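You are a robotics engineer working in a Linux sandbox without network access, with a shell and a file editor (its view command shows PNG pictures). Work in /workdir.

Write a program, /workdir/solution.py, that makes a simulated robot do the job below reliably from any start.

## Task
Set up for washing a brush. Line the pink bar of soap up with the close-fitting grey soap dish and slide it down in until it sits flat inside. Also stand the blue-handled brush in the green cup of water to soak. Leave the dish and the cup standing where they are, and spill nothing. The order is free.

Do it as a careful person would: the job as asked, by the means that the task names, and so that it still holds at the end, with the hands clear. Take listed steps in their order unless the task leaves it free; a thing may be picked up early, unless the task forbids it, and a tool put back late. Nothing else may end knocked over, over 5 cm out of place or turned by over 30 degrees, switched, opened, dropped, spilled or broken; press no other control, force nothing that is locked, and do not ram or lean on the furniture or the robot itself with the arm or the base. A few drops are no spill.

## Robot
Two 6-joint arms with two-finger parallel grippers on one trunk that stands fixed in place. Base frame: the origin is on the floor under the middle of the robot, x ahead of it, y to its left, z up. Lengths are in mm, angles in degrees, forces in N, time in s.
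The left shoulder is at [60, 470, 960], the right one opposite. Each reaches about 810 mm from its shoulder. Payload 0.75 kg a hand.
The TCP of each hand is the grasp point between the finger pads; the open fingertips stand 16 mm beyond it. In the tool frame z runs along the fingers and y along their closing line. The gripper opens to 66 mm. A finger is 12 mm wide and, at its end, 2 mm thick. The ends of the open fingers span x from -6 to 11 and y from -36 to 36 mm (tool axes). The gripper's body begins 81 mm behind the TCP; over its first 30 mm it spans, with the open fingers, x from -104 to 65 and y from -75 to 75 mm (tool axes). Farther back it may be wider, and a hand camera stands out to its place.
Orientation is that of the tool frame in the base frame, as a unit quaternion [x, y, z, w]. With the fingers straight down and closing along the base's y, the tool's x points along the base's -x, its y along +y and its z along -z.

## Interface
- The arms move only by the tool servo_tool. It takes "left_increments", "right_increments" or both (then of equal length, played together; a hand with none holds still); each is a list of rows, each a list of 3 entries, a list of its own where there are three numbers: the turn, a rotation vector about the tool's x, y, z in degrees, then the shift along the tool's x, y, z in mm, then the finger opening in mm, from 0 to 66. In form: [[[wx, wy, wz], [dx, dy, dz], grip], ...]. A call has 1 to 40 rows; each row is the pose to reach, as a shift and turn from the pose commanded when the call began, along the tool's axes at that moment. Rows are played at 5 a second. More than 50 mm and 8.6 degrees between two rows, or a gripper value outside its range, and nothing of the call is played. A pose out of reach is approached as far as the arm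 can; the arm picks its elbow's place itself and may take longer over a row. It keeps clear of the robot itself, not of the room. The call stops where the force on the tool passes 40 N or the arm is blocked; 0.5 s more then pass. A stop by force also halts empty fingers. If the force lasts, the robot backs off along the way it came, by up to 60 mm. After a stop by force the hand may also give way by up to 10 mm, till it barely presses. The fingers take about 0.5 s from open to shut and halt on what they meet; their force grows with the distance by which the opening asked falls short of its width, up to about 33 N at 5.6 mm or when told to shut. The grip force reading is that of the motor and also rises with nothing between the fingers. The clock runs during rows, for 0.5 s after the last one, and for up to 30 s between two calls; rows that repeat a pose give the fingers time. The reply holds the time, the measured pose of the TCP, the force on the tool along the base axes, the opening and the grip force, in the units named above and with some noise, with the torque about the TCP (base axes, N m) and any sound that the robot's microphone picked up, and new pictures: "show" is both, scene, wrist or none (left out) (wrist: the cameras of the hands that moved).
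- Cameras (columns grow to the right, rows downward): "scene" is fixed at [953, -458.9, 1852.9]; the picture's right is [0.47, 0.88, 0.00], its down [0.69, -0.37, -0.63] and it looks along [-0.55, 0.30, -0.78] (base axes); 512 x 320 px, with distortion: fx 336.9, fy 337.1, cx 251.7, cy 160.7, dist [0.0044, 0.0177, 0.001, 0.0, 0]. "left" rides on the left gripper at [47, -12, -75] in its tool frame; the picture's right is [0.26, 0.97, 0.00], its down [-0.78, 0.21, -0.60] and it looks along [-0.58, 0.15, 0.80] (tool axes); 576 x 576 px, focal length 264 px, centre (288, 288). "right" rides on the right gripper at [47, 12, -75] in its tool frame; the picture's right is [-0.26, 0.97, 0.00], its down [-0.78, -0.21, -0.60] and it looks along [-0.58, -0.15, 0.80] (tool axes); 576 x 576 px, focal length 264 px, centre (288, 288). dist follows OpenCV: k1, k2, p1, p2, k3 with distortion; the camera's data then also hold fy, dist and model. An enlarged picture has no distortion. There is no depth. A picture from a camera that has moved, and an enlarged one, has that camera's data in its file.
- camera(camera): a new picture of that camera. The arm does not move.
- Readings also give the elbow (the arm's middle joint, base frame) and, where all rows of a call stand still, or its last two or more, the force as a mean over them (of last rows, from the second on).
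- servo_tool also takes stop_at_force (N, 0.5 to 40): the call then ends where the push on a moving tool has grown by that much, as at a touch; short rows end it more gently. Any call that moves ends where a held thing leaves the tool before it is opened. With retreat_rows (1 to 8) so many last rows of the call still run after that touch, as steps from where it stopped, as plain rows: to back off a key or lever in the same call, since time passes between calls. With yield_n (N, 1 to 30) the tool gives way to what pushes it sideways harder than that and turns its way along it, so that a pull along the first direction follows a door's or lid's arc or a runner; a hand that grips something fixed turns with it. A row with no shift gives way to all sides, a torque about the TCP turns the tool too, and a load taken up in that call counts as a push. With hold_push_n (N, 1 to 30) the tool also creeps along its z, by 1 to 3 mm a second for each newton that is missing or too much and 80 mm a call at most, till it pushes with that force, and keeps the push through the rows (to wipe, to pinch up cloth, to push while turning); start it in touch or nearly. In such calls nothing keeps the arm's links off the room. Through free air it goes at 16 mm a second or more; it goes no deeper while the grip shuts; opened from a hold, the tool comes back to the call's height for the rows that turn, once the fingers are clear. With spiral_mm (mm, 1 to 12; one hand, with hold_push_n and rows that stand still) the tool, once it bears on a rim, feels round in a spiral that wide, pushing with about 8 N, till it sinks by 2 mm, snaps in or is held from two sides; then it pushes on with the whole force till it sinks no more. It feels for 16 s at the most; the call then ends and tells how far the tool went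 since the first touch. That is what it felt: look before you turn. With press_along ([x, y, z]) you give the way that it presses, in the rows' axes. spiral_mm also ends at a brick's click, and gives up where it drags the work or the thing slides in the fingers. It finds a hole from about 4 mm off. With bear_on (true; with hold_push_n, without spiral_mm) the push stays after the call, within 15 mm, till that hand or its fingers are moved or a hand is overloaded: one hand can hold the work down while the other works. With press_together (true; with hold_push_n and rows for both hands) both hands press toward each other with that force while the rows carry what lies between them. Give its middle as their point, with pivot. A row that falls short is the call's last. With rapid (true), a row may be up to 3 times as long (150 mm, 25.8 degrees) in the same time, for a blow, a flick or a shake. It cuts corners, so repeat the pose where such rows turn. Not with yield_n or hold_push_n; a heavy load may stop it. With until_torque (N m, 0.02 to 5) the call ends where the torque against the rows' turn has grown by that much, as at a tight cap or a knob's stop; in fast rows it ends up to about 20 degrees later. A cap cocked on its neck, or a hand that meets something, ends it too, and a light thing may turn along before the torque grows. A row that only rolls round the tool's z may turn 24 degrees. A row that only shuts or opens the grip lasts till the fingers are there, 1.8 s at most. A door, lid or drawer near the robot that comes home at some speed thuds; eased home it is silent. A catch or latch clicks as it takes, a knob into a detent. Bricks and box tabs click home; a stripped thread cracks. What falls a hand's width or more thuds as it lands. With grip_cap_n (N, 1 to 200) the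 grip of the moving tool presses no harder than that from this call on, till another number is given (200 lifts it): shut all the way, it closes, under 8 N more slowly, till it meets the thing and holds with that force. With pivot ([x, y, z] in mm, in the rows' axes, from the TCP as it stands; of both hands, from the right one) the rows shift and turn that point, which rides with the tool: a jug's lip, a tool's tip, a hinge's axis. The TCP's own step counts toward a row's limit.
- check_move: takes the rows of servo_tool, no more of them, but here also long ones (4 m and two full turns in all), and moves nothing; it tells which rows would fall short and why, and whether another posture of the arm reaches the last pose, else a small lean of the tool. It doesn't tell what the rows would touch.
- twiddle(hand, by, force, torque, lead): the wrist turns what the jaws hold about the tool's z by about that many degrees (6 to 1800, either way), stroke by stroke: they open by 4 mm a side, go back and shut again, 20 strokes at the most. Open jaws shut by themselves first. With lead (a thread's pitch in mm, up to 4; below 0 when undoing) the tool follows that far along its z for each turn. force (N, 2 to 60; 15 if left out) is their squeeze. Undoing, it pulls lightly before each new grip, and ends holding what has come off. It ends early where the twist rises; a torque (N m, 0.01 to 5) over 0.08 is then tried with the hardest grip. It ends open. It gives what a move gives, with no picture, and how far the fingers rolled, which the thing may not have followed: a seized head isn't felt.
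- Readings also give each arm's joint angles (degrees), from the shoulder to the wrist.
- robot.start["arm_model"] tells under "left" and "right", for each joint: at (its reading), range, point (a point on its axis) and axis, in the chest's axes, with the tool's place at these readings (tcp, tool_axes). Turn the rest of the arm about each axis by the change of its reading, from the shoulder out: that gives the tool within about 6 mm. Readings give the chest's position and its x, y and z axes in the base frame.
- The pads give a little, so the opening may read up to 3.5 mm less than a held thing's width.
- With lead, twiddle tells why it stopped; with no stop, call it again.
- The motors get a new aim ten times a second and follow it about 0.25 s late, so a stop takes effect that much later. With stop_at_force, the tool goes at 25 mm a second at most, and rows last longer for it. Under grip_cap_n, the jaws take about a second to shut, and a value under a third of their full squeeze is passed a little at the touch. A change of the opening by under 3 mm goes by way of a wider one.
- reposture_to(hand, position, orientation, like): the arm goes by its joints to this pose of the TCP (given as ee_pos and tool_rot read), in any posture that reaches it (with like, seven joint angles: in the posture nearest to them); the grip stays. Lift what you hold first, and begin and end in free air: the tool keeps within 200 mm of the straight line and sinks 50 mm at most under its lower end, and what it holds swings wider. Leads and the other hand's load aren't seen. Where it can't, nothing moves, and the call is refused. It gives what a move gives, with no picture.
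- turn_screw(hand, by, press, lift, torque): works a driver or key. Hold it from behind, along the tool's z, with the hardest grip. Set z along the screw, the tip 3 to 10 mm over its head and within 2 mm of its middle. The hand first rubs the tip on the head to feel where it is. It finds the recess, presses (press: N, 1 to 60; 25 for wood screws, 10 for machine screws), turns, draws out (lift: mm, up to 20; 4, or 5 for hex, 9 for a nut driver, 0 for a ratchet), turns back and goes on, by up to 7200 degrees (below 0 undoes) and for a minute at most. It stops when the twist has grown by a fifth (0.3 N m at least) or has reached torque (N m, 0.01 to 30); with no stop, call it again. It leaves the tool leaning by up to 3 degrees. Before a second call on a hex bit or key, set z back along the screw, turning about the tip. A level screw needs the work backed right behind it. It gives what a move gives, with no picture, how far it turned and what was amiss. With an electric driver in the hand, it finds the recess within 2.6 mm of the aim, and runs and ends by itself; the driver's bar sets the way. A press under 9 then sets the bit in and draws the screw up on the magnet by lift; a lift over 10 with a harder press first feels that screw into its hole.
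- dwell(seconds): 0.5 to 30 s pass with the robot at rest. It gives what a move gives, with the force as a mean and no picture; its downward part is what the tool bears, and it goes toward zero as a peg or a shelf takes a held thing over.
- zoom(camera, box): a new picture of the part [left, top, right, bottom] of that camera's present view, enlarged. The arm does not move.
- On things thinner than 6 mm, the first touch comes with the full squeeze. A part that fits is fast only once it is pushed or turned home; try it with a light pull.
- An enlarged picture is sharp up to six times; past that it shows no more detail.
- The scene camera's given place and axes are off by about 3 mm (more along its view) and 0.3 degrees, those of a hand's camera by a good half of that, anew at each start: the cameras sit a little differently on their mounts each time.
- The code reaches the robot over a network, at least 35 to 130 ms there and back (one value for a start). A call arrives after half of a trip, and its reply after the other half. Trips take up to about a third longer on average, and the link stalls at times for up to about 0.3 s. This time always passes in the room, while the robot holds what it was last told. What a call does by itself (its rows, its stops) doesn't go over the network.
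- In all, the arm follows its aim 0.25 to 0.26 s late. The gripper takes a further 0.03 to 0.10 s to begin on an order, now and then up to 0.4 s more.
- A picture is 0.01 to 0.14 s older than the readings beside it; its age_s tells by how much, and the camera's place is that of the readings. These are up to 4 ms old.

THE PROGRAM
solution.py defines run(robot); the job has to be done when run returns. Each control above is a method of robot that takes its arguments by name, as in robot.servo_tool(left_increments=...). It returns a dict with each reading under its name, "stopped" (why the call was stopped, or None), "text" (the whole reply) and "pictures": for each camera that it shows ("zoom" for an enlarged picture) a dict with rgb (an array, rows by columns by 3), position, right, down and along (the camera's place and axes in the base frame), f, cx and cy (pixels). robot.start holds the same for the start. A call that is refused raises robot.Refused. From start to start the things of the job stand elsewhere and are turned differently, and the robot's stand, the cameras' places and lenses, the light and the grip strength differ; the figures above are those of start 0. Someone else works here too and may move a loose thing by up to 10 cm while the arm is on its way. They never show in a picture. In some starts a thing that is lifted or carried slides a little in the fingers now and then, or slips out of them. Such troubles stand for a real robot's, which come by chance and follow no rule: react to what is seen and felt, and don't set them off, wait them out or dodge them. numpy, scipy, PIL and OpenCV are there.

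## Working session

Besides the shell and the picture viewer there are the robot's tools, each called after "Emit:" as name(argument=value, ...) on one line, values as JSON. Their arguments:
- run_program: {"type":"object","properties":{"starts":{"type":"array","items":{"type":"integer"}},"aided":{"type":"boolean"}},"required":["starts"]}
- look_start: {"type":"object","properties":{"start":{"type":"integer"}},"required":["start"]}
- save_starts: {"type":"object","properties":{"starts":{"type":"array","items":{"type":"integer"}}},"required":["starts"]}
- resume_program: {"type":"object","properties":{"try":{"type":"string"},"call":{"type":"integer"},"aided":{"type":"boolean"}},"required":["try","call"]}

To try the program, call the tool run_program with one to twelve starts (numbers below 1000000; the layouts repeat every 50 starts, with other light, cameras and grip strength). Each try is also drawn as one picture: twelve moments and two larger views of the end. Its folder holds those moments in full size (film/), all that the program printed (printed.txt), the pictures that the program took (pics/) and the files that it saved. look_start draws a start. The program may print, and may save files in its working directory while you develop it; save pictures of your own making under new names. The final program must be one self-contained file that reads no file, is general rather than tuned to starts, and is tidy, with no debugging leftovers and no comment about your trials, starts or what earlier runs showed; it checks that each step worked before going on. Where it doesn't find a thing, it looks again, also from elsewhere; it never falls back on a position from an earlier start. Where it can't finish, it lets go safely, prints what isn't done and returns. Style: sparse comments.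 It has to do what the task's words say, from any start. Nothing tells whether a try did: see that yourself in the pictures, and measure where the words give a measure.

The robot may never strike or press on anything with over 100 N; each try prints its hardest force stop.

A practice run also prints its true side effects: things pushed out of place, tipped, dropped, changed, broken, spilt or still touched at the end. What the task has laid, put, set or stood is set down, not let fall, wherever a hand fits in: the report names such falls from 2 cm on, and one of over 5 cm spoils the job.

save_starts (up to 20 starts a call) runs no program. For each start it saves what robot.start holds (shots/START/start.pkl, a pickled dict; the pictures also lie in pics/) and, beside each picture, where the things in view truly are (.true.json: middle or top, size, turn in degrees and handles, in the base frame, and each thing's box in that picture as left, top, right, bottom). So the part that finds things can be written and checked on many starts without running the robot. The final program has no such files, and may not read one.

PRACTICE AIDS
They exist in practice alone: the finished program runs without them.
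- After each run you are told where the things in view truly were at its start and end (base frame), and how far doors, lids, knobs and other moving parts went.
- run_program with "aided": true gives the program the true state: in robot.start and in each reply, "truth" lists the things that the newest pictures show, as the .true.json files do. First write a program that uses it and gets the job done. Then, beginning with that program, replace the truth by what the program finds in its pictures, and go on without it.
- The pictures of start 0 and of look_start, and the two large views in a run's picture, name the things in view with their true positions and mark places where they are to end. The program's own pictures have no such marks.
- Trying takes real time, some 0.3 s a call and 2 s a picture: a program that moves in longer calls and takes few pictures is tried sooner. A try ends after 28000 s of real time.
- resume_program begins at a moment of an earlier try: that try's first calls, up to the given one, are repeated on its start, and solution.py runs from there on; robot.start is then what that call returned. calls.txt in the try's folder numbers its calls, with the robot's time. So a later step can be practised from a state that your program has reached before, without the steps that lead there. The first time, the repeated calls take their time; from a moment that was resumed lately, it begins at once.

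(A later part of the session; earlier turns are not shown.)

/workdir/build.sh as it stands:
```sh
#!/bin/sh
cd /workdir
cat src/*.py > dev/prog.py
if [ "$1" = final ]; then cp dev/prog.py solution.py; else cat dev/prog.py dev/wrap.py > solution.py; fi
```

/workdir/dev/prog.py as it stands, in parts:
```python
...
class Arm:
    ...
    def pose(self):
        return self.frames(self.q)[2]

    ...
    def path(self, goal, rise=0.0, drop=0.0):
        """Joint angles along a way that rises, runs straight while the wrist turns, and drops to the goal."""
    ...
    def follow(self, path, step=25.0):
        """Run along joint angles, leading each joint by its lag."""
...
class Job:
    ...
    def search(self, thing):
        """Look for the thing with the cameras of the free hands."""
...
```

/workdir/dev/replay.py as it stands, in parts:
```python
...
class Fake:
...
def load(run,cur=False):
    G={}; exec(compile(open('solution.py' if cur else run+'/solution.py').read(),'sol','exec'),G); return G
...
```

```bash
cd /workdir && ./build.sh final && ls dev && cat dev/wrap.py dev/replay.py dev/show.sh && ls runs/045_start1041 && sh dev/show.sh 045_start1041 55 100 NOTHING
```

```text
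base0.py
coll_start1.pkl
coll_start6.pkl
collect.py
collect2.py
data.py
drop.py
e1.py
e2.py
e3.py
ed.py
ends.py
errs.pkl
far.py
fin.py
final_v8.py
fit0.py
kin.py
mc.py
mc2.py
mkdrop.sh
mkpart.py
one.py
perc.py
prog.py
r1.py
r2.py
r3.py
r4.py
r5.py
reg.py
replay.py
rl.py
rollh.py
s_b.py
s_c.py
s_d.py
s_dish.py
s_e.py
s_m.py
s_soap.py
s_soap2.py
shape.py
shape2.py
show.sh
src_v1
src_v2
src_v3
src_v4
src_v5
src_v6
src_v7
src_v8
t1.py
t2.py
t3.py
t4.py
t4_after.txt
t4_before.txt
t5.py
tilt.py
tips.py
u1.py
u2.py
u3.py
u4.py
u5.py
u6.py
u7.py
u8.py
v1.py
v2.py
v3.py
v4.py
v5.py
v6.py
views10.pkl
wrap.py


# ================= DEV ONLY
import pickle, time, traceback
np.set_printoptions(precision=1, suppress=True, linewidth=200, floatmode='fixed')
class Spy:
    def __init__(s, robot):
        s._r = robot; s.start = robot.start; s.Refused = robot.Refused; s.log = [('start', {}, s.pack(robot.start))]
    def pack(s, r):
        r = dict(r)
        r['pictures'] = {k: dict(p, rgb=cv2.imencode('.png', p['rgb'])[1]) for k, p in r.get('pictures', {}).items()}
        return r
    def __getattr__(s, name):
        def f(**k):
            try: r = getattr(s._r, name)(**k)
            except s.Refused as e:
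                s.log.append((name, k, str(e))); raise
            if not type(s._r).__name__ == 'Fake': s.log.append((name, k, s.pack(r)))
            N[0] += 1
            if r.get('stopped'): print('   STOPPED', N[0], r['stopped'])
            LAST.update({a: b for a, b in r.items() if a != 'pictures'})
            return r
        return f
N = [0]; LAST = {}; QUIET = [0]; HOOK = []
def pose_s(T):
    return f"{T[:3,3]} yaw {heading(T[:3,0]):.1f} pitch {np.degrees(np.arcsin(np.clip(-T[2,0],-1,1))):.1f} roll {np.degrees(np.arcsin(np.clip(T[2,1],-1,1))):.1f}"
def patch(cls, name, after):
    orig = getattr(cls, name)
    def f(s, *a, **k):
        t0 = time.time(); r = orig(s, *a, **k); after(s, r, time.time() - t0, *a, **k); return r
    setattr(cls, name, f)
_det = Thing.detect
def det(s, view):
    QUIET[0] += 1
    try: r = _det(s, view)
    finally: QUIET[0] -= 1
    if r: print(f'   #{N[0]} detect {s.name}', [(round(float(m), 2), T[:2, 3].round().tolist(), round(heading(T[:3, 0]))) for m, T in r])
    for h in HOOK: h('detect', s, [view], [T for m, T in r])
    return r
Thing.detect = det
def a_fit(s, r, dt, views, guess, *a, **k):
    if QUIET[0] or (len(a) > 1 and a[1] == 3) or (r[1] == 0 and len(a) and a[0][2] == 18): return
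    print(f'   #{N[0]} fit {s.name} v{len(views)} sup {r[1]:.2f} vis {r[2]:.2f} {pose_s(r[0])} d {change_between(np.eye(4), inv(guess) @ r[0])}')
    for h in HOOK: h('fit', s, views, [r[0]])
patch(Thing, 'fit', a_fit)
patch(Job, 'hand_view', lambda s, r, dt, arm: print(f'   #{N[0]} hand {arm.name} located {r[1]} off {arm.offsets} {arm.displacement} at {arm.pose[:3,3]} {dt:.1f}s'))
def a_follow(s, r, dt, path, *a, **k):
    print(f'   #{N[0]} t{LAST["clock"]} follow {s.name} miss {change_between(s.frames(path[-1])[2], s.pose)} lag {np.array2string(s.readings - s.aim, precision=2)} q {s.q} F {norm(LAST[s.name + "_wrist_force"]):.0f} gap {s.gap}')
patch(Arm, 'follow', a_follow)
patch(Arm, 'set_grip', lambda s, r, dt, g: print(f'   #{N[0]} grip {s.name} {g} gap {s.gap} force {LAST[s.name + "_finger_force"]}'))
patch(Job, 'choose_grasp', lambda s, r, dt, th: print(f'#{N[0]} GRASP {th.name} {r[0].name} tilt {np.degrees(np.arcsin(-r[1][2,0])):.0f} x {(r[1] @ [3,0,16,1])[0]:.0f} at {pose_s(th.pose)} {dt:.1f}s'))
patch(Job, 'choose_rest', lambda s, r, dt, *a, **k: print(f'#{N[0]} REST {pose_s(r[0])} cost {r[1]:.1f} {dt:.1f}s'))
patch(Job, 'pick', lambda s, r, dt, th: print(f'#{N[0]} PICKED {th.name} gap {r.gap}'))
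patch(Job, 'look_at_load', lambda s, r, dt, arm: print(f'   #{N[0]} inhand {pose_s(turn("y",180) @ inv(arm.grasp))}'))
patch(Job, 'release', lambda s, r, dt, *a: print(f'#{N[0]} RELEASED'))
patch(Job, 'find_in_holder', lambda s, r, dt, th, *v: r and print(f'#{N[0]} HOME? {th.name} {th.is_home()}', pose_s(inv(th.holder.pose) @ th.pose)))
patch(Soap, 'with_roll', lambda s, r, dt, v, T: print(f'   #{N[0]} stamp', 'none' if r is T else f'{np.degrees(np.arcsin(r[2,1])):.1f}', truth_s()))
def truth_s():
    t = [x for x in LAST.get('truth', []) if x['name'] == 'brush soap']
    return f"(true tilt {t[0]['tilt']} {t[0]['centre']})" if t else ''
patch(Job, 'tip_flat', lambda s, r, dt, *a: print(f'#{N[0]} TIPPED', truth_s()))
patch(Job, 'rake', lambda s, r, dt, *a: print(f'#{N[0]} RAKED', truth_s()))
_run = run
def run(robot):
    import io, contextlib
    spy = Spy(robot); t0 = time.process_time(); out = io.StringIO(); real = type(robot).__name__ != 'Fake'
    try:
        with contextlib.redirect_stdout(out):
            try: _run(spy)
            except Exception: print(traceback.format_exc())
    finally:
        text = out.getvalue()
        if real:
            pickle.dump(spy.log, open('log.pkl', 'wb')); open('dev.txt', 'w').write(text)
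            print('\n'.join(l[:110] for l in text.splitlines() if l[:1] not in ' #W')[-500:])
            print('cpu', round(time.process_time() - t0), 'calls', N[0])
        else: print(text)
"""python dev/replay.py RUN [name filter] [first call] [last call] [--cur]: replays a run, draws fits."""
import sys,pickle,cv2,numpy as np,io,contextlib
def unpack(r):
    r=dict(r); r['pictures']={k:dict(p,rgb=cv2.imdecode(p['rgb'],1)) for k,p in r['pictures'].items()}; return r
class End(BaseException): pass
class Fake:
    replay=1
    class Refused(Exception): pass
    def __init__(s,run,last=9999):
        s.log=pickle.load(open(run+'/log.pkl','rb')); s.start=unpack(s.log[0][2]); s.i=0; s.last=last
    def __getattr__(s,name):
        def f(**k):
            s.i+=1
            if s.i>=len(s.log) or s.i>s.last: raise End
            n,kk,r=s.log[s.i]
            if n!=name: print('DIVERGED',s.i,n,name); raise End
            if isinstance(r,str): raise s.Refused(r)
            return unpack(r)
        return f
def load(run,cur=False):
    G={}; exec(compile(open('solution.py' if cur else run+'/solution.py').read(),'sol','exec'),G); return G
def tile(G,th,v,Ts,label,size=430):
    P=[G['carry'](T,th.points) for T in Ts]
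    im=v.rgb.astype(np.uint8).copy()
    if P:
        uv=v.project(np.vstack(P)); lo=np.clip(uv.min(0),0,v.size); hi=np.clip(uv.max(0),0,v.size)
    else: lo,hi=np.zeros(2),v.size
    c=(lo+hi)/2; h=max((hi-lo).max()/2*1.25,40); s=size/(2*h)
    M=np.array([[s,0,size/2-s*c[0]],[0,s,size/2-s*c[1]]]); im=cv2.warpAffine(im,M,(size,size),flags=cv2.INTER_CUBIC)
    hid=cv2.warpAffine(v.hidden,M,(size,size),flags=cv2.INTER_NEAREST)
    cv2.drawContours(im,cv2.findContours(hid,cv2.RETR_LIST,cv2.CHAIN_APPROX_NONE)[0],-1,(255,160,0),1)
    for p in P:
        w,_=G['outline'](v,p)
        for u in v.project(w@p)@M[:,:2].T+M[:,2]:
            if abs(u).max()<2000: cv2.circle(im,tuple((u*16).round().astype(int).tolist()),18,(0,255,0),-1,cv2.LINE_AA,4)
    cv2.putText(im,label,(4,14),0,0.5,(255,255,0),2); cv2.putText(im,label,(4,14),0,0.5,(0,0,0),1)
    return im
def montage(ims,name='v.png',cols=4):
    ims=list(ims)
    while len(ims)%cols: ims.append(0*ims[0])
    cv2.imwrite(name,np.vstack([np.hstack(ims[i:i+cols]) for i in range(0,len(ims),cols)])[...,::-1])
if __name__=='__main__':
    cur='--cur' in sys.argv; a=[x for x in sys.argv[1:] if x!='--cur']
    run=a[0]; filt=a[1] if len(a)>1 else ''; first=int(a[2]) if len(a)>2 else 0; last=int(a[3]) if len(a)>3 else 9999
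    G=load(run,cur); ims=[]; seen=set()
    def hook(kind,th,views,Ts):
        n=G['N'][0]
        if n>=first and all(f in kind+th.name for f in filt.split(',')):
            for v in views:
                if (n,id(v),th.name,kind) not in seen: seen.add((n,id(v),th.name,kind)); ims.append(tile(G,th,v,Ts,f'{n} {kind} {th.name}'))
    G['HOOK'].append(hook); out=io.StringIO()
    with contextlib.redirect_stdout(out):
        try: G['run'](Fake(run,last))
        except End: pass
    open('replay.txt','w').write(out.getvalue()); print(len(ims),'tiles')
    if ims: montage(ims[:16])
#!/bin/sh
# show.sh RUN from to [grep -v pattern]
awk -v a=$2 -v b=$3 '{ if (match($0,/#[0-9]+/)) n=substr($0,RSTART+1,RLENGTH-1)+0; if (n>=a && n<=b) print }' runs/$1/dev.txt | grep -v "${4:-follow}" | sed 's/ lag .* q / q /; s/located //; s/  */ /g; s/ pitch -*0.0 roll -*0.0//' | cut -c1-150
calls.txt
dev.txt
film
film.png
log.pkl
pics
printed.txt
solution.py
 #55 fit soap v1 sup 0.96 vis 1.00 [461.0 -54.0 885.4] yaw 105.0 pitch -1.5 roll 0.0 d [-0.0 -1.5 -2.7 -1.2 -0.4 1.4]
 #55 stamp 1.0 (true tilt 0 [469.0, -47.0, 884.0])
#55 HOME? soap True [-1.2 -0.4 25.4] yaw -2.7 pitch -1.5 roll 1.0
 #57 detect brush [(0.95, [344.0, 165.0], -85)]
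Working on the brush.
#57 GRASP brush left tilt 10 x 0 at [343.9 164.8 866.5] yaw -85.2 0.5s
 #58 grip left 34 gap 33.9 force 0.1
 #59 t65.4 follow left miss [-0.2 -0.3 0.1 1.2 -0.6 3.1] q [-42.9 8.2 98.4 -7.2 65.8 44.7] F 13 gap 33.9
 #60 hand left True off [-0.2 -0.4 -0.1 0.2 1.0 -3.1] [-4.2 -7.2 0.1] at [342.8 162.3 968.3] 2.3s
 #61 fit brush v2 sup 0.96 vis 1.88 [344.0 164.8 866.5] yaw -85.8 d [ 0.0 0.0 -0.6 -0.0 0.1 0.0]
 #62 t68.9 follow left miss [-0.3 -0.1 0.0 -0.2 -1.0 -0.8] q [-42.8 12.6 105.5 -8.5 54.5 47.5] F 7 gap 33.9
 #63 hand left True off [-0.1 -0.3 0.2 -0.2 0.5 -2.4] [-4.4 -5.0 -0.3] at [343.4 165.2 899.7] 2.5s
 #64 fit brush v2 sup 0.89 vis 1.74 [344.7 165.1 866.5] yaw -86.2 d [ 0.0 0.0 -0.4 -0.2 0.7 0.0]
 #65 t71.6 follow left miss [-0.0 0.2 -0.2 -1.1 -0.9 0.6] q [-42.9 15.2 106.6 -9.0 51.4 48.6] F 6 gap 33.9
 #66 hand left False off [-0.1 -0.3 0.2 -0.2 0.5 -2.4] [-4.4 -5.0 -0.3] at [343.6 163.9 878.7] 2.5s
 #66 fit brush v1 sup 1.00 vis 0.81 [344.7 165.3 866.0] yaw -86.4 pitch 0.1 roll -0.0 d [ 0.0 0.1 -0.2 -0.2 0.1 -0.5]
 #67 grip left 0 gap 12.5 force 23.8
 #68 t76.2 follow left miss [ 0.3 0.1 -0.3 -0.7 0.0 -0.4] q [-42.9 11.6 103.1 -8.3 58.9 47.4] F 9 gap 12.5
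#68 PICKED brush gap 12.5
 #69 hand left False off [-0.1 -0.3 0.2 -0.2 0.5 -2.4] [-4.4 -5.0 -0.3] at [342.3 164.8 919.2] 1.8s
 #70 fit brush v1 sup 0.87 vis 0.71 [343.9 164.8 907.8] yaw -86.5 pitch 3.0 roll -0.1 d [ 0.0 2.6 0.1 0.6 -0.1 -0.3]
 #70 inhand [ -1.9 1.7 -11.3] yaw 0.0 pitch 12.7 roll 0.4
 #71 detect cup [(1.15, [444.0, 347.0], 0)]
 #71 fit cup v1 sup 1.00 vis 1.00 [443.9 347.0 860.0] yaw 0.0 d [0.0 0.0 0.0 0.0 0.0 0.0]
 #73 t84.4 follow left miss [ 0.1 0.2 0.1 -0.4 0.3 -1.3] q [ 4.2 10.9 79.8 -58.4 101.4 -82.4] F 3 gap 8.6
 #74 hand left True off [-0.1 -0.2 -0.1 0.4 0.8 -3.5] [-0.7 -4.8 0.2] at [ 444.4 327.4 1136.9] 3.8s
 #75 fit brush v2 sup 0.30 vis 1.48 [ 442.1 316.8 1119.7] yaw 99.2 pitch 64.2 roll 7.7 d [ 0.0 -5.8 6.9 12.1 -1.5 -4.3]
 #75 inhand [ -1.9 1.7 -11.3] yaw 0.0 pitch 12.7 roll 0.4
 #75 fit cup v2 sup 1.00 vis 1.00 [443.9 347.0 860.0] yaw 0.0 d [ 0.0 0.0 0.0 -0.0 0.0 0.0]
 #76 t87.6 follow left miss [ 0.4 -0.2 0.1 -0.1 1.3 0.6] q [ 4.3 10.5 85.7 -57.3 98.3 -77.3] F 19 gap 8.6
 #77 hand left True off [-0.2 -0.3 -0.2 0.6 1.0 -3.5] [-1.3 -5.1 0.3] at [ 440.4 326.9 1109.8] 1.9s
 #78 fit brush v2 sup 0.25 vis 1.35 [ 440.0 320.2 1094.9] yaw 103.3 pitch 74.5 roll 5.8 d [-0.0 4.3 6.3 11.3 -2.4 0.4]
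 #78 inhand [ -1.9 1.7 -11.3] yaw 0.0 pitch 12.7 roll 0.4
 #78 fit cup v2 sup 1.00 vis 1.00 [444.0 346.9 860.0] yaw 0.0 d [ 0.0 0.0 0.0 0.0 -0.1 0.0]
 #79 t90.9 follow left miss [ 0.3 -0.1 0.0 -0.2 0.7 -0.3] q [ 4.2 12.5 92.9 -56.6 93.4 -69.6] F 5 gap 8.6
 #80 hand left True off [-0.2 -0.3 -0.0 0.7 0.8 -3.4] [-2.3 -5.3 0.2] at [ 441.0 326.2 1056.9] 2.9s
 #81 fit brush v2 sup 0.25 vis 1.46 [ 439.1 315.4 1039.2] yaw 93.4 pitch 61.3 roll 5.8 d [-0.0 -9.7 6.4 12.7 -1.6 -4.6]
 #81 inhand [ -1.9 1.7 -11.3] yaw 0.0 pitch 12.7 roll 0.4
 #81 fit cup v2 sup 1.00 vis 0.94 [444.1 346.9 860.0] yaw 0.0 d [0.0 0.0 0.0 0.1 0.0 0.0]
 #82 t93.8 follow left miss [ 0.1 -0.0 -0.3 0.8 0.6 -1.2] q [ 4.2 15.2 96.3 -56.4 90.4 -64.4] F 5 gap 8.6
 #83 hand left True off [-0.1 -0.3 -0.1 0.6 0.8 -3.4] [-2.0 -5.0 0.2] at [ 443.2 326.8 1022.7] 2.1s
 #84 fit brush v2 sup 0.24 vis 1.47 [ 443.2 313.8 1009.2] yaw 133.1 pitch 84.7 roll 4.2 d [-0.0 14.9 4.4 8.2 -3.9 -5.0]
 #84 inhand [ -1.9 1.7 -11.3] yaw 0.0 pitch 12.7 roll 0.4
 #84 fit cup v2 sup 0.99 vis 0.80 [443.9 346.9 860.0] yaw 0.0 d [ 0.0 0.0 0.0 -0.1 -0.1 0.0]
 #85 t96.9 follow left miss [ 0.2 -0.0 0.0 0.6 0.4 -0.6] q [ 4.2 16.4 98.5 -56.6 88.2 -61.7] F 5 gap 8.6
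 #86 grip left 40.6 gap 40.6 force 0.1
 #87 t101.3 follow left miss [ 0.0 -0.2 0.3 -0.0 -0.3 0.7] q [ 11.8 16.7 91.2 -54.2 97.4 -63.8] F 15 gap 40.6
 #88 hand left True off [-0.1 -0.2 0.0 0.6 0.7 -3.3] [-1.3 -4.9 0.0] at [ 452.4 382.9 1034.4] 2.1s
 #88 fit brush v1 sup 0.00 vis 0.79 [ 449.1 372.7 1030.2] yaw 81.0 pitch 71.9 roll 0.1 d [ 0.0 -0.0 -0.0 0.0 0.0 0.0]
#88 RELEASED
 #90 t106.7 follow left miss [-0.4 0.4 0.2 -1.4 -0.7 -0.8] q [ 0.2 -19.9 90.9 -0.4 109.3 -0.2] F 10 gap 40.6
 #92 grip left 66 gap 65.6 force 0.1
 #93 detect cup [(1.14, [444.0, 347.0], 0)]
 #93 fit cup v1 sup 0.99 vis 1.00 [444.0 346.9 860.0] yaw 0.0 d [0.0 0.0 0.0 0.0 0.1 0.0]
 #94 detect dish [(1.0, [460.0, -53.0], 108)]
 #94 fit dish v1 sup 0.83 vis 0.69 [460.6 -52.2 860.0] yaw 107.4 d [ 0.0 0.0 -0.2 0.6 -0.5 0.0]
 #95 fit soap v1 sup 0.94 vis 1.00 [461.0 -53.8 885.4] yaw 105.5 pitch -0.8 roll 0.0 d [ 0.0 -0.8 -2.1 -0.9 -0.6 1.4]
 #95 stamp 1.0 (true tilt 0 [469.0, -47.0, 884.0])
#95 HOME? soap True [-0.9 -0.6 25.4] yaw -2.1 pitch -0.8 roll 1.0
 #97 detect brush [(1.0, [383.0, 264.0], -76)]
 #98 detect brush [(0.95, [383.0, 264.0], -76)]
Working on the brush.
#98 GRASP brush left tilt -10 x 0 at [383.3 264.3 866.5] yaw -75.6 0.2s
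 #99 grip left 34 gap 33.6 force 0.1
 #100 t115.9 follow left miss [-0.0 -0.2 -0.2 1.7 0.2 1.9] q [-35.5 12.5 92.8 6.6 82.2 38.9] F 14 gap 33.6
```

```bash
cd /workdir && python dev/replay.py runs/045_start1041 fit,brush 70 104 && sh dev/show.sh 045_start1041 100 112 NOTHING
```

```text
12 tiles
 #100 t115.9 follow left miss [-0.0 -0.2 -0.2 1.7 0.2 1.9] q [-35.5 12.5 92.8 6.6 82.2 38.9] F 14 gap 33.6
 #101 hand left True off [-0.3 -0.2 0.1 0.1 0.7 -3.0] [-2.6 -5.0 0.0] at [383.7 256.9 963.7] 2.7s
 #102 fit brush v2 sup 0.48 vis 1.96 [383.5 263.9 866.5] yaw -75.6 d [ 0.0 0.0 -0.0 0.4 0.0 0.0]
 #102 fit brush v2 sup 0.48 vis 1.96 [383.5 263.8 866.5] yaw -75.6 d [ 0.0 0.0 -0.0 0.4 0.0 0.0]
Setback: the brush is not where it was.
 #103 t120.7 follow left miss [-0.1 0.1 -0.1 -1.3 -0.8 0.6] q [ -0.2 -19.9 90.7 -0.1 109.4 -0.1] F 8 gap 33.6
 #105 grip left 66 gap 65.6 force 0.0
 #106 detect cup [(1.14, [444.0, 347.0], 0)]
 #106 fit cup v1 sup 0.99 vis 1.00 [444.0 347.0 860.0] yaw 0.0 d [0.0 0.0 0.0 0.0 0.0 0.0]
 #107 detect dish [(1.0, [460.0, -53.0], 108)]
 #107 fit dish v1 sup 0.88 vis 0.69 [460.2 -53.1 860.0] yaw 107.7 d [ 0.0 0.0 0.0 -0.0 0.0 0.0]
 #108 fit soap v1 sup 0.95 vis 1.00 [460.9 -53.8 885.2] yaw 106.7 pitch 0.3 roll -0.0 d [ 0.0 0.3 -0.9 -0.9 -0.4 1.2]
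 #108 stamp 1.0 (true tilt 0 [469.0, -47.0, 884.0])
#108 HOME? soap True [-0.9 -0.4 25.2] yaw -0.9 pitch 0.3 roll 1.0
 #110 detect brush [(0.95, [383.0, 264.0], -76)]
Working on the brush.
#110 GRASP brush left tilt -10 x 0 at [383.4 264.2 866.5] yaw -75.6 0.3s
 #111 grip left 34 gap 33.6 force 0.0
 #112 t129.8 follow left miss [ 0.1 -0.4 0.1 1.6 -1.1 2.2] q [-35.7 12.8 92.4 6.7 82.4 38.4] F 14 gap 33.6
```

View /workdir/v.png

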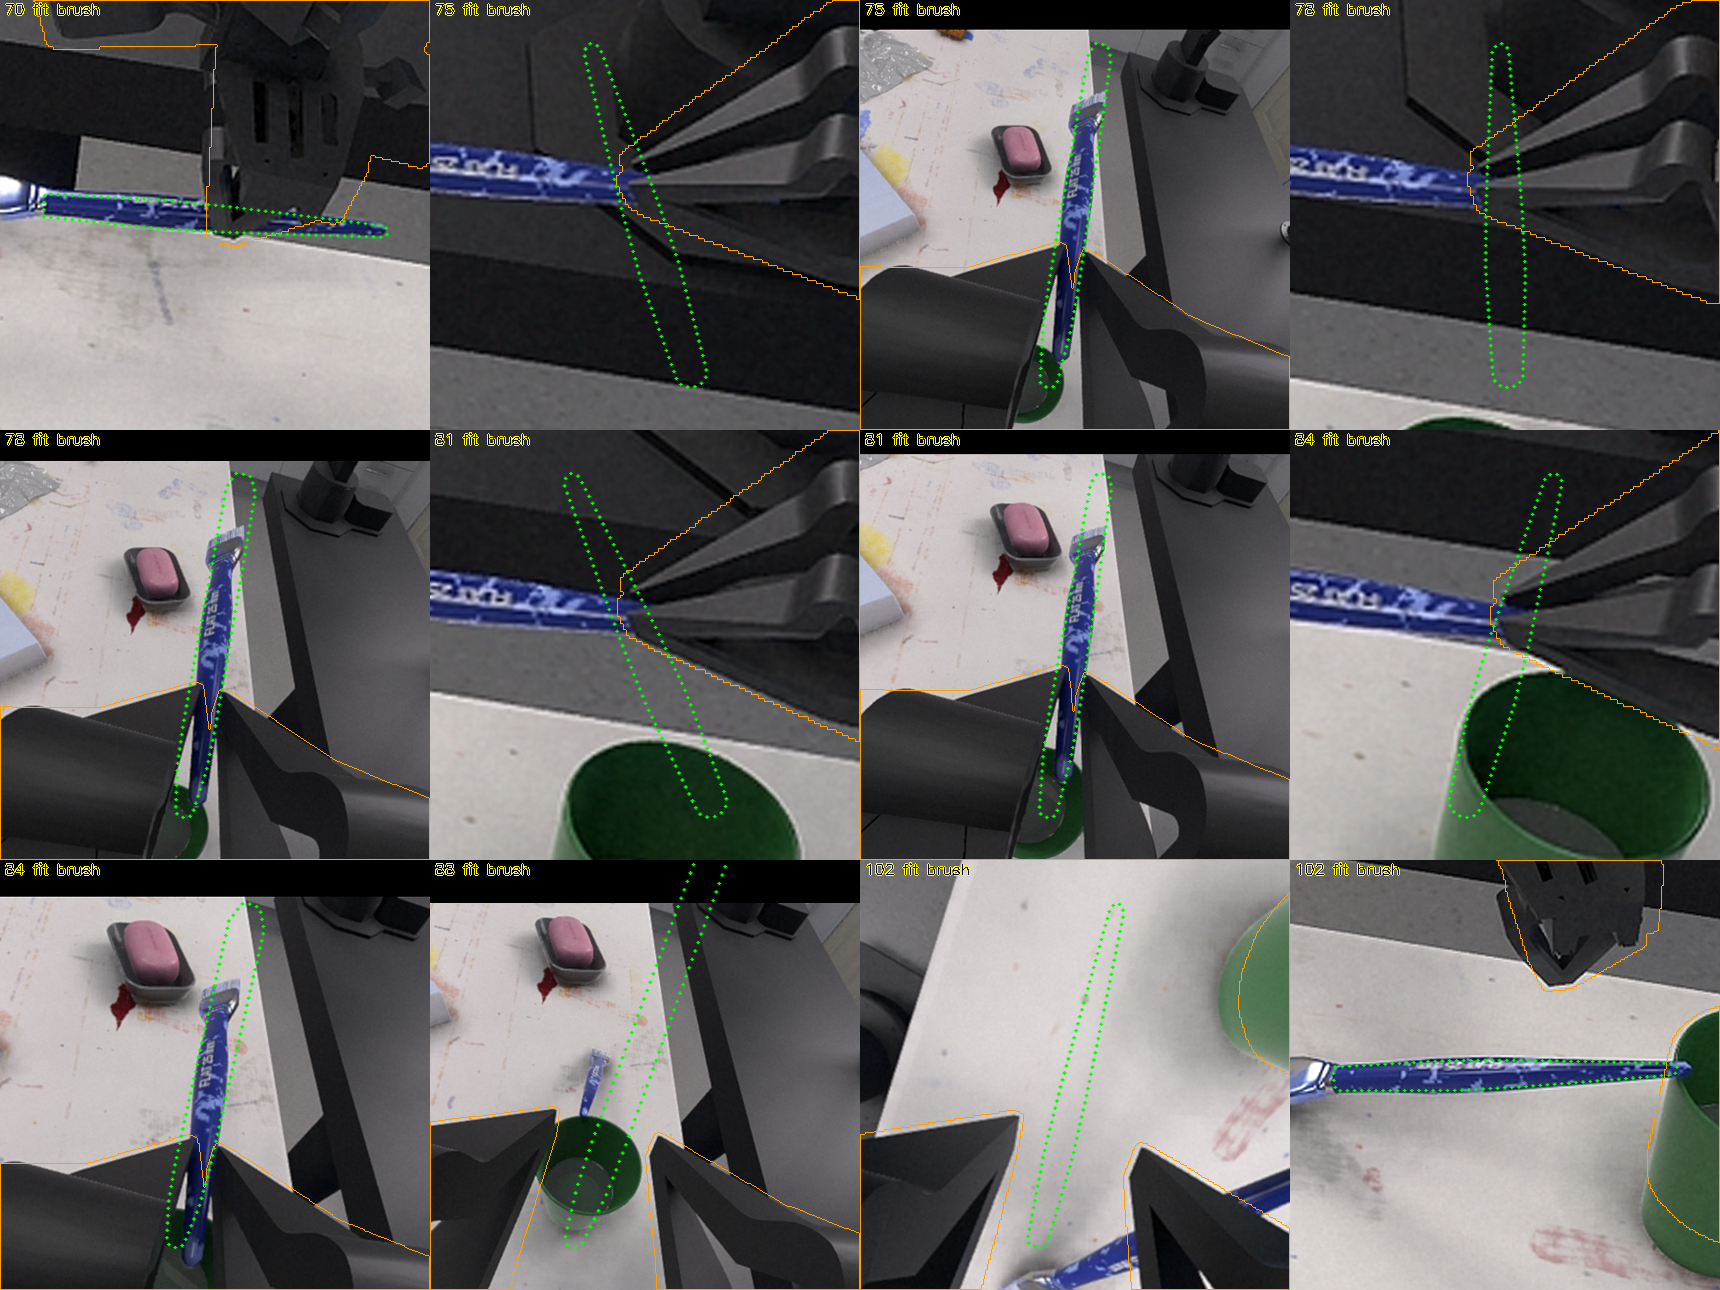

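```bash
cd /workdir && nproc && free -g | head -2 && ls -d runs/*/ | wc -l && for r in runs/*/log.pkl; do echo $r | cut -d/ -f2 | cut -d_ -f1; done | sort | uniq -c | tr '\n' ';' ; echo; grep -h -B2 "inhand" runs/0[234]*/dev.txt | grep " fit " | awk '{k=$3" "$4; s=int($6*10)/10; c[k" "s]++} END{for(i in c) print i, c[i]}' | sort; df -h /workdir | tail -1
```

```text
2
               total        used        free      shared  buff/cache   available
Mem:               3           0           3           0           0           3
336
      1 004;      8 009;      8 010;     12 016;     12 017;     12 018;     12 019;      8 020;      4 021;     12 022;      8 023;      8 024;      6 025;      6 026;     12 027;     12 028;      5 029;      5 030;      3 031;     10 032;     10 033;      8 034;      3 035;     12 036;      4 040;     12 041;     12 042;     12 043;     12 044;     12 045;
brush v1 0 1
brush v1 0.3 4
brush v1 0.4 3
brush v1 0.5 8
brush v1 0.6 15
brush v1 0.7 26
brush v1 0.8 74
brush v1 0.9 132
brush v1 1 30
brush v2 0.2 3
brush v2 0.3 1
brush v2 0.5 1
brush v2 0.6 4
brush v2 0.7 17
brush v2 0.8 87
brush v2 0.9 173
brush v2 1 50
soap v1 0.4 1
soap v1 0.6 9
soap v1 0.7 33
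soap v1 0.8 168
soap v1 0.9 656
soap v1 1 52
/dev/vda        252G   17G   65G  21% /
```

```bash
cd /workdir && cat > dev/loads.py <<'E'
"""python dev/loads.py RUN...: stores the in-hand looks at the brush."""
import sys,os,pickle,io,contextlib,cv2,numpy as np
sys.path.insert(0,'dev'); import replay
cv2.setNumThreads(1)
def pack(v): return dict(rgb=cv2.imencode('.png',v.rgb.astype(np.uint8))[1],pose=v.pose.copy(),focal=v.focal,centre=v.centre,dist=v.dist,size=v.size,hidden=cv2.imencode('.png',v.hidden)[1])
os.makedirs('dev/loads',exist_ok=True)
for run in sys.argv[1:]:
    name=os.path.basename(run.rstrip('/'))
    if os.path.exists(f'dev/loads/{name}.pkl'): continue
    G=replay.load(run); out=[]; cur={}
    Job=G['Job']; hv,zm,ll=Job.hand_view,Job.zoom,Job.look_at_load
    def hand_view(s,arm):
        r=hv(s,arm); cur['wrist']=pack(r[0]); cur['located']=r[1]; return r
    def zoom(s,*a,**k):
        r=zm(s,*a,**k); cur['scene']=pack(r); return r
    def look(s,arm):
        g=arm.grasp.copy(); th=arm.load
        r=ll(s,arm)
        if th.name=='brush': out.append(dict(cur,n=G['N'][0],before=g,after=arm.grasp.copy(),pose=arm.pose.copy(),gap=arm.gap,truth=[t for t in G['LAST'].get('truth',[]) if 'brush' in t['name']]))
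        return r
    Job.hand_view,Job.zoom,Job.look_at_load=hand_view,zoom,look
    with contextlib.redirect_stdout(io.StringIO()):
        try: G['run'](replay.Fake(run))
        except replay.End: pass
    pickle.dump(out,open(f'dev/loads/{name}.pkl','wb')); print(name,len(out),flush=True)
E
grep -B2 inhand runs/0[234]*/dev.txt | grep "fit brush" | awk '$7<0.62 {print $1,$2,$5,$7,$9}' | tr -d '-' ; echo; python - <<'E'
import glob,re
# runs with a changed gap while the brush is held
for f in sorted(glob.glob('/workdir/runs/0[234]*/dev.txt')):
    held=None
    for l in open(f):
        m=re.search(r'PICKED brush gap ([\d.]+)',l)
        if m: held=float(m[1])
        if 'RELEASED' in l or 'Setback' in l or ' grip ' in l: held=None
        m=re.search(r'#(\d+) t.*follow.* gap ([\d.]+)',l)
        if m and held and abs(float(m[2])-held)>0.6: print(f.split('/')[3],m[1],held,m[2]); held=float(m[2])
E
```

```text
runs/023_start19/dev.txt #47 v1 0.30 0.40
runs/023_start19/dev.txt #71 v1 0.36 1.00
runs/023_start24/dev.txt #63 v1 0.00 0.00
runs/041_start561/dev.txt #65 v1 0.56 1.00
runs/041_start561/dev.txt #93 v1 0.59 0.70
runs/042_start1005/dev.txt #81 v1 0.55 0.42
runs/042_start1012/dev.txt #135 v1 0.50 0.78
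runs/043_start1020/dev.txt #84 v2 0.55 1.10
runs/043_start1024/dev.txt #76 v1 0.56 0.80
runs/043_start1024/dev.txt #79 v1 0.54 0.81
runs/044_start1027/dev.txt #112 v1 0.40 0.68
runs/044_start1027/dev.txt #116 v1 0.31 0.67
runs/044_start1027/dev.txt #119 v1 0.49 0.63
runs/044_start1028/dev.txt #99 v1 0.54 0.80
runs/044_start1028/dev.txt #102 v1 0.61 0.82
runs/044_start1031/dev.txt #84 v1 0.30 0.74
runs/044_start1031/dev.txt #89 v1 0.42 0.74
runs/044_start1032/dev.txt #95 v1 0.52 0.48
runs/045_start1041/dev.txt #75 v2 0.30 1.48
runs/045_start1041/dev.txt #78 v2 0.25 1.35
runs/045_start1041/dev.txt #81 v2 0.25 1.46
runs/045_start1041/dev.txt #84 v2 0.24 1.47

022_start8 98 13.3 12.1
023_start2 35 13.0 12.2
028_start48 192 12.3 11.7
035_start25 153 12.2 11.4
036_start318 77 13.0 12.2
040_start511 119 12.5 11.8
040_start529 263 12.5 11.8
041_start598 111 12.8 12.1
042_start1000 126 12.4 11.6
043_start1018 74 12.6 11.2
044_start1030 81 12.1 11.3
045_start1041 73 12.5 8.6
045_start1045 146 12.6 11.7
045_start1046 79 12.6 11.5
```

```bash
cd /workdir && export OMP_NUM_THREADS=1 OPENBLAS_NUM_THREADS=1 && (python dev/loads.py runs/045_start1041 runs/041_start561 runs/042_start1005 runs/042_start1012 runs/043_start1020 runs/043_start1024 runs/044_start1027 runs/044_start1028 runs/044_start1031 runs/044_start1032 runs/023_start19 runs/023_start24 > o.txt 2>&1 &) ; python dev/loads.py runs/040_start511 runs/040_start529 runs/041_start598 runs/042_start1000 runs/043_start1018 runs/044_start1030 runs/045_start1045 runs/045_start1046 runs/036_start318 runs/035_start25 runs/028_start48 2>&1; sleep 20; cat o.txt
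```

```text
040_start511 5
040_start529 6
041_start598 8
042_start1000 9
043_start1018 5
044_start1030 5
045_start1045 6
045_start1046 5
036_start318 5
035_start25 8
028_start48 9
045_start1041 5
041_start561 8
042_start1005 5
042_start1012 5
043_start1020 6
043_start1024 5
044_start1027 6
044_start1028 5
044_start1031 5
044_start1032 5
023_start19 6
023_start24 6
```

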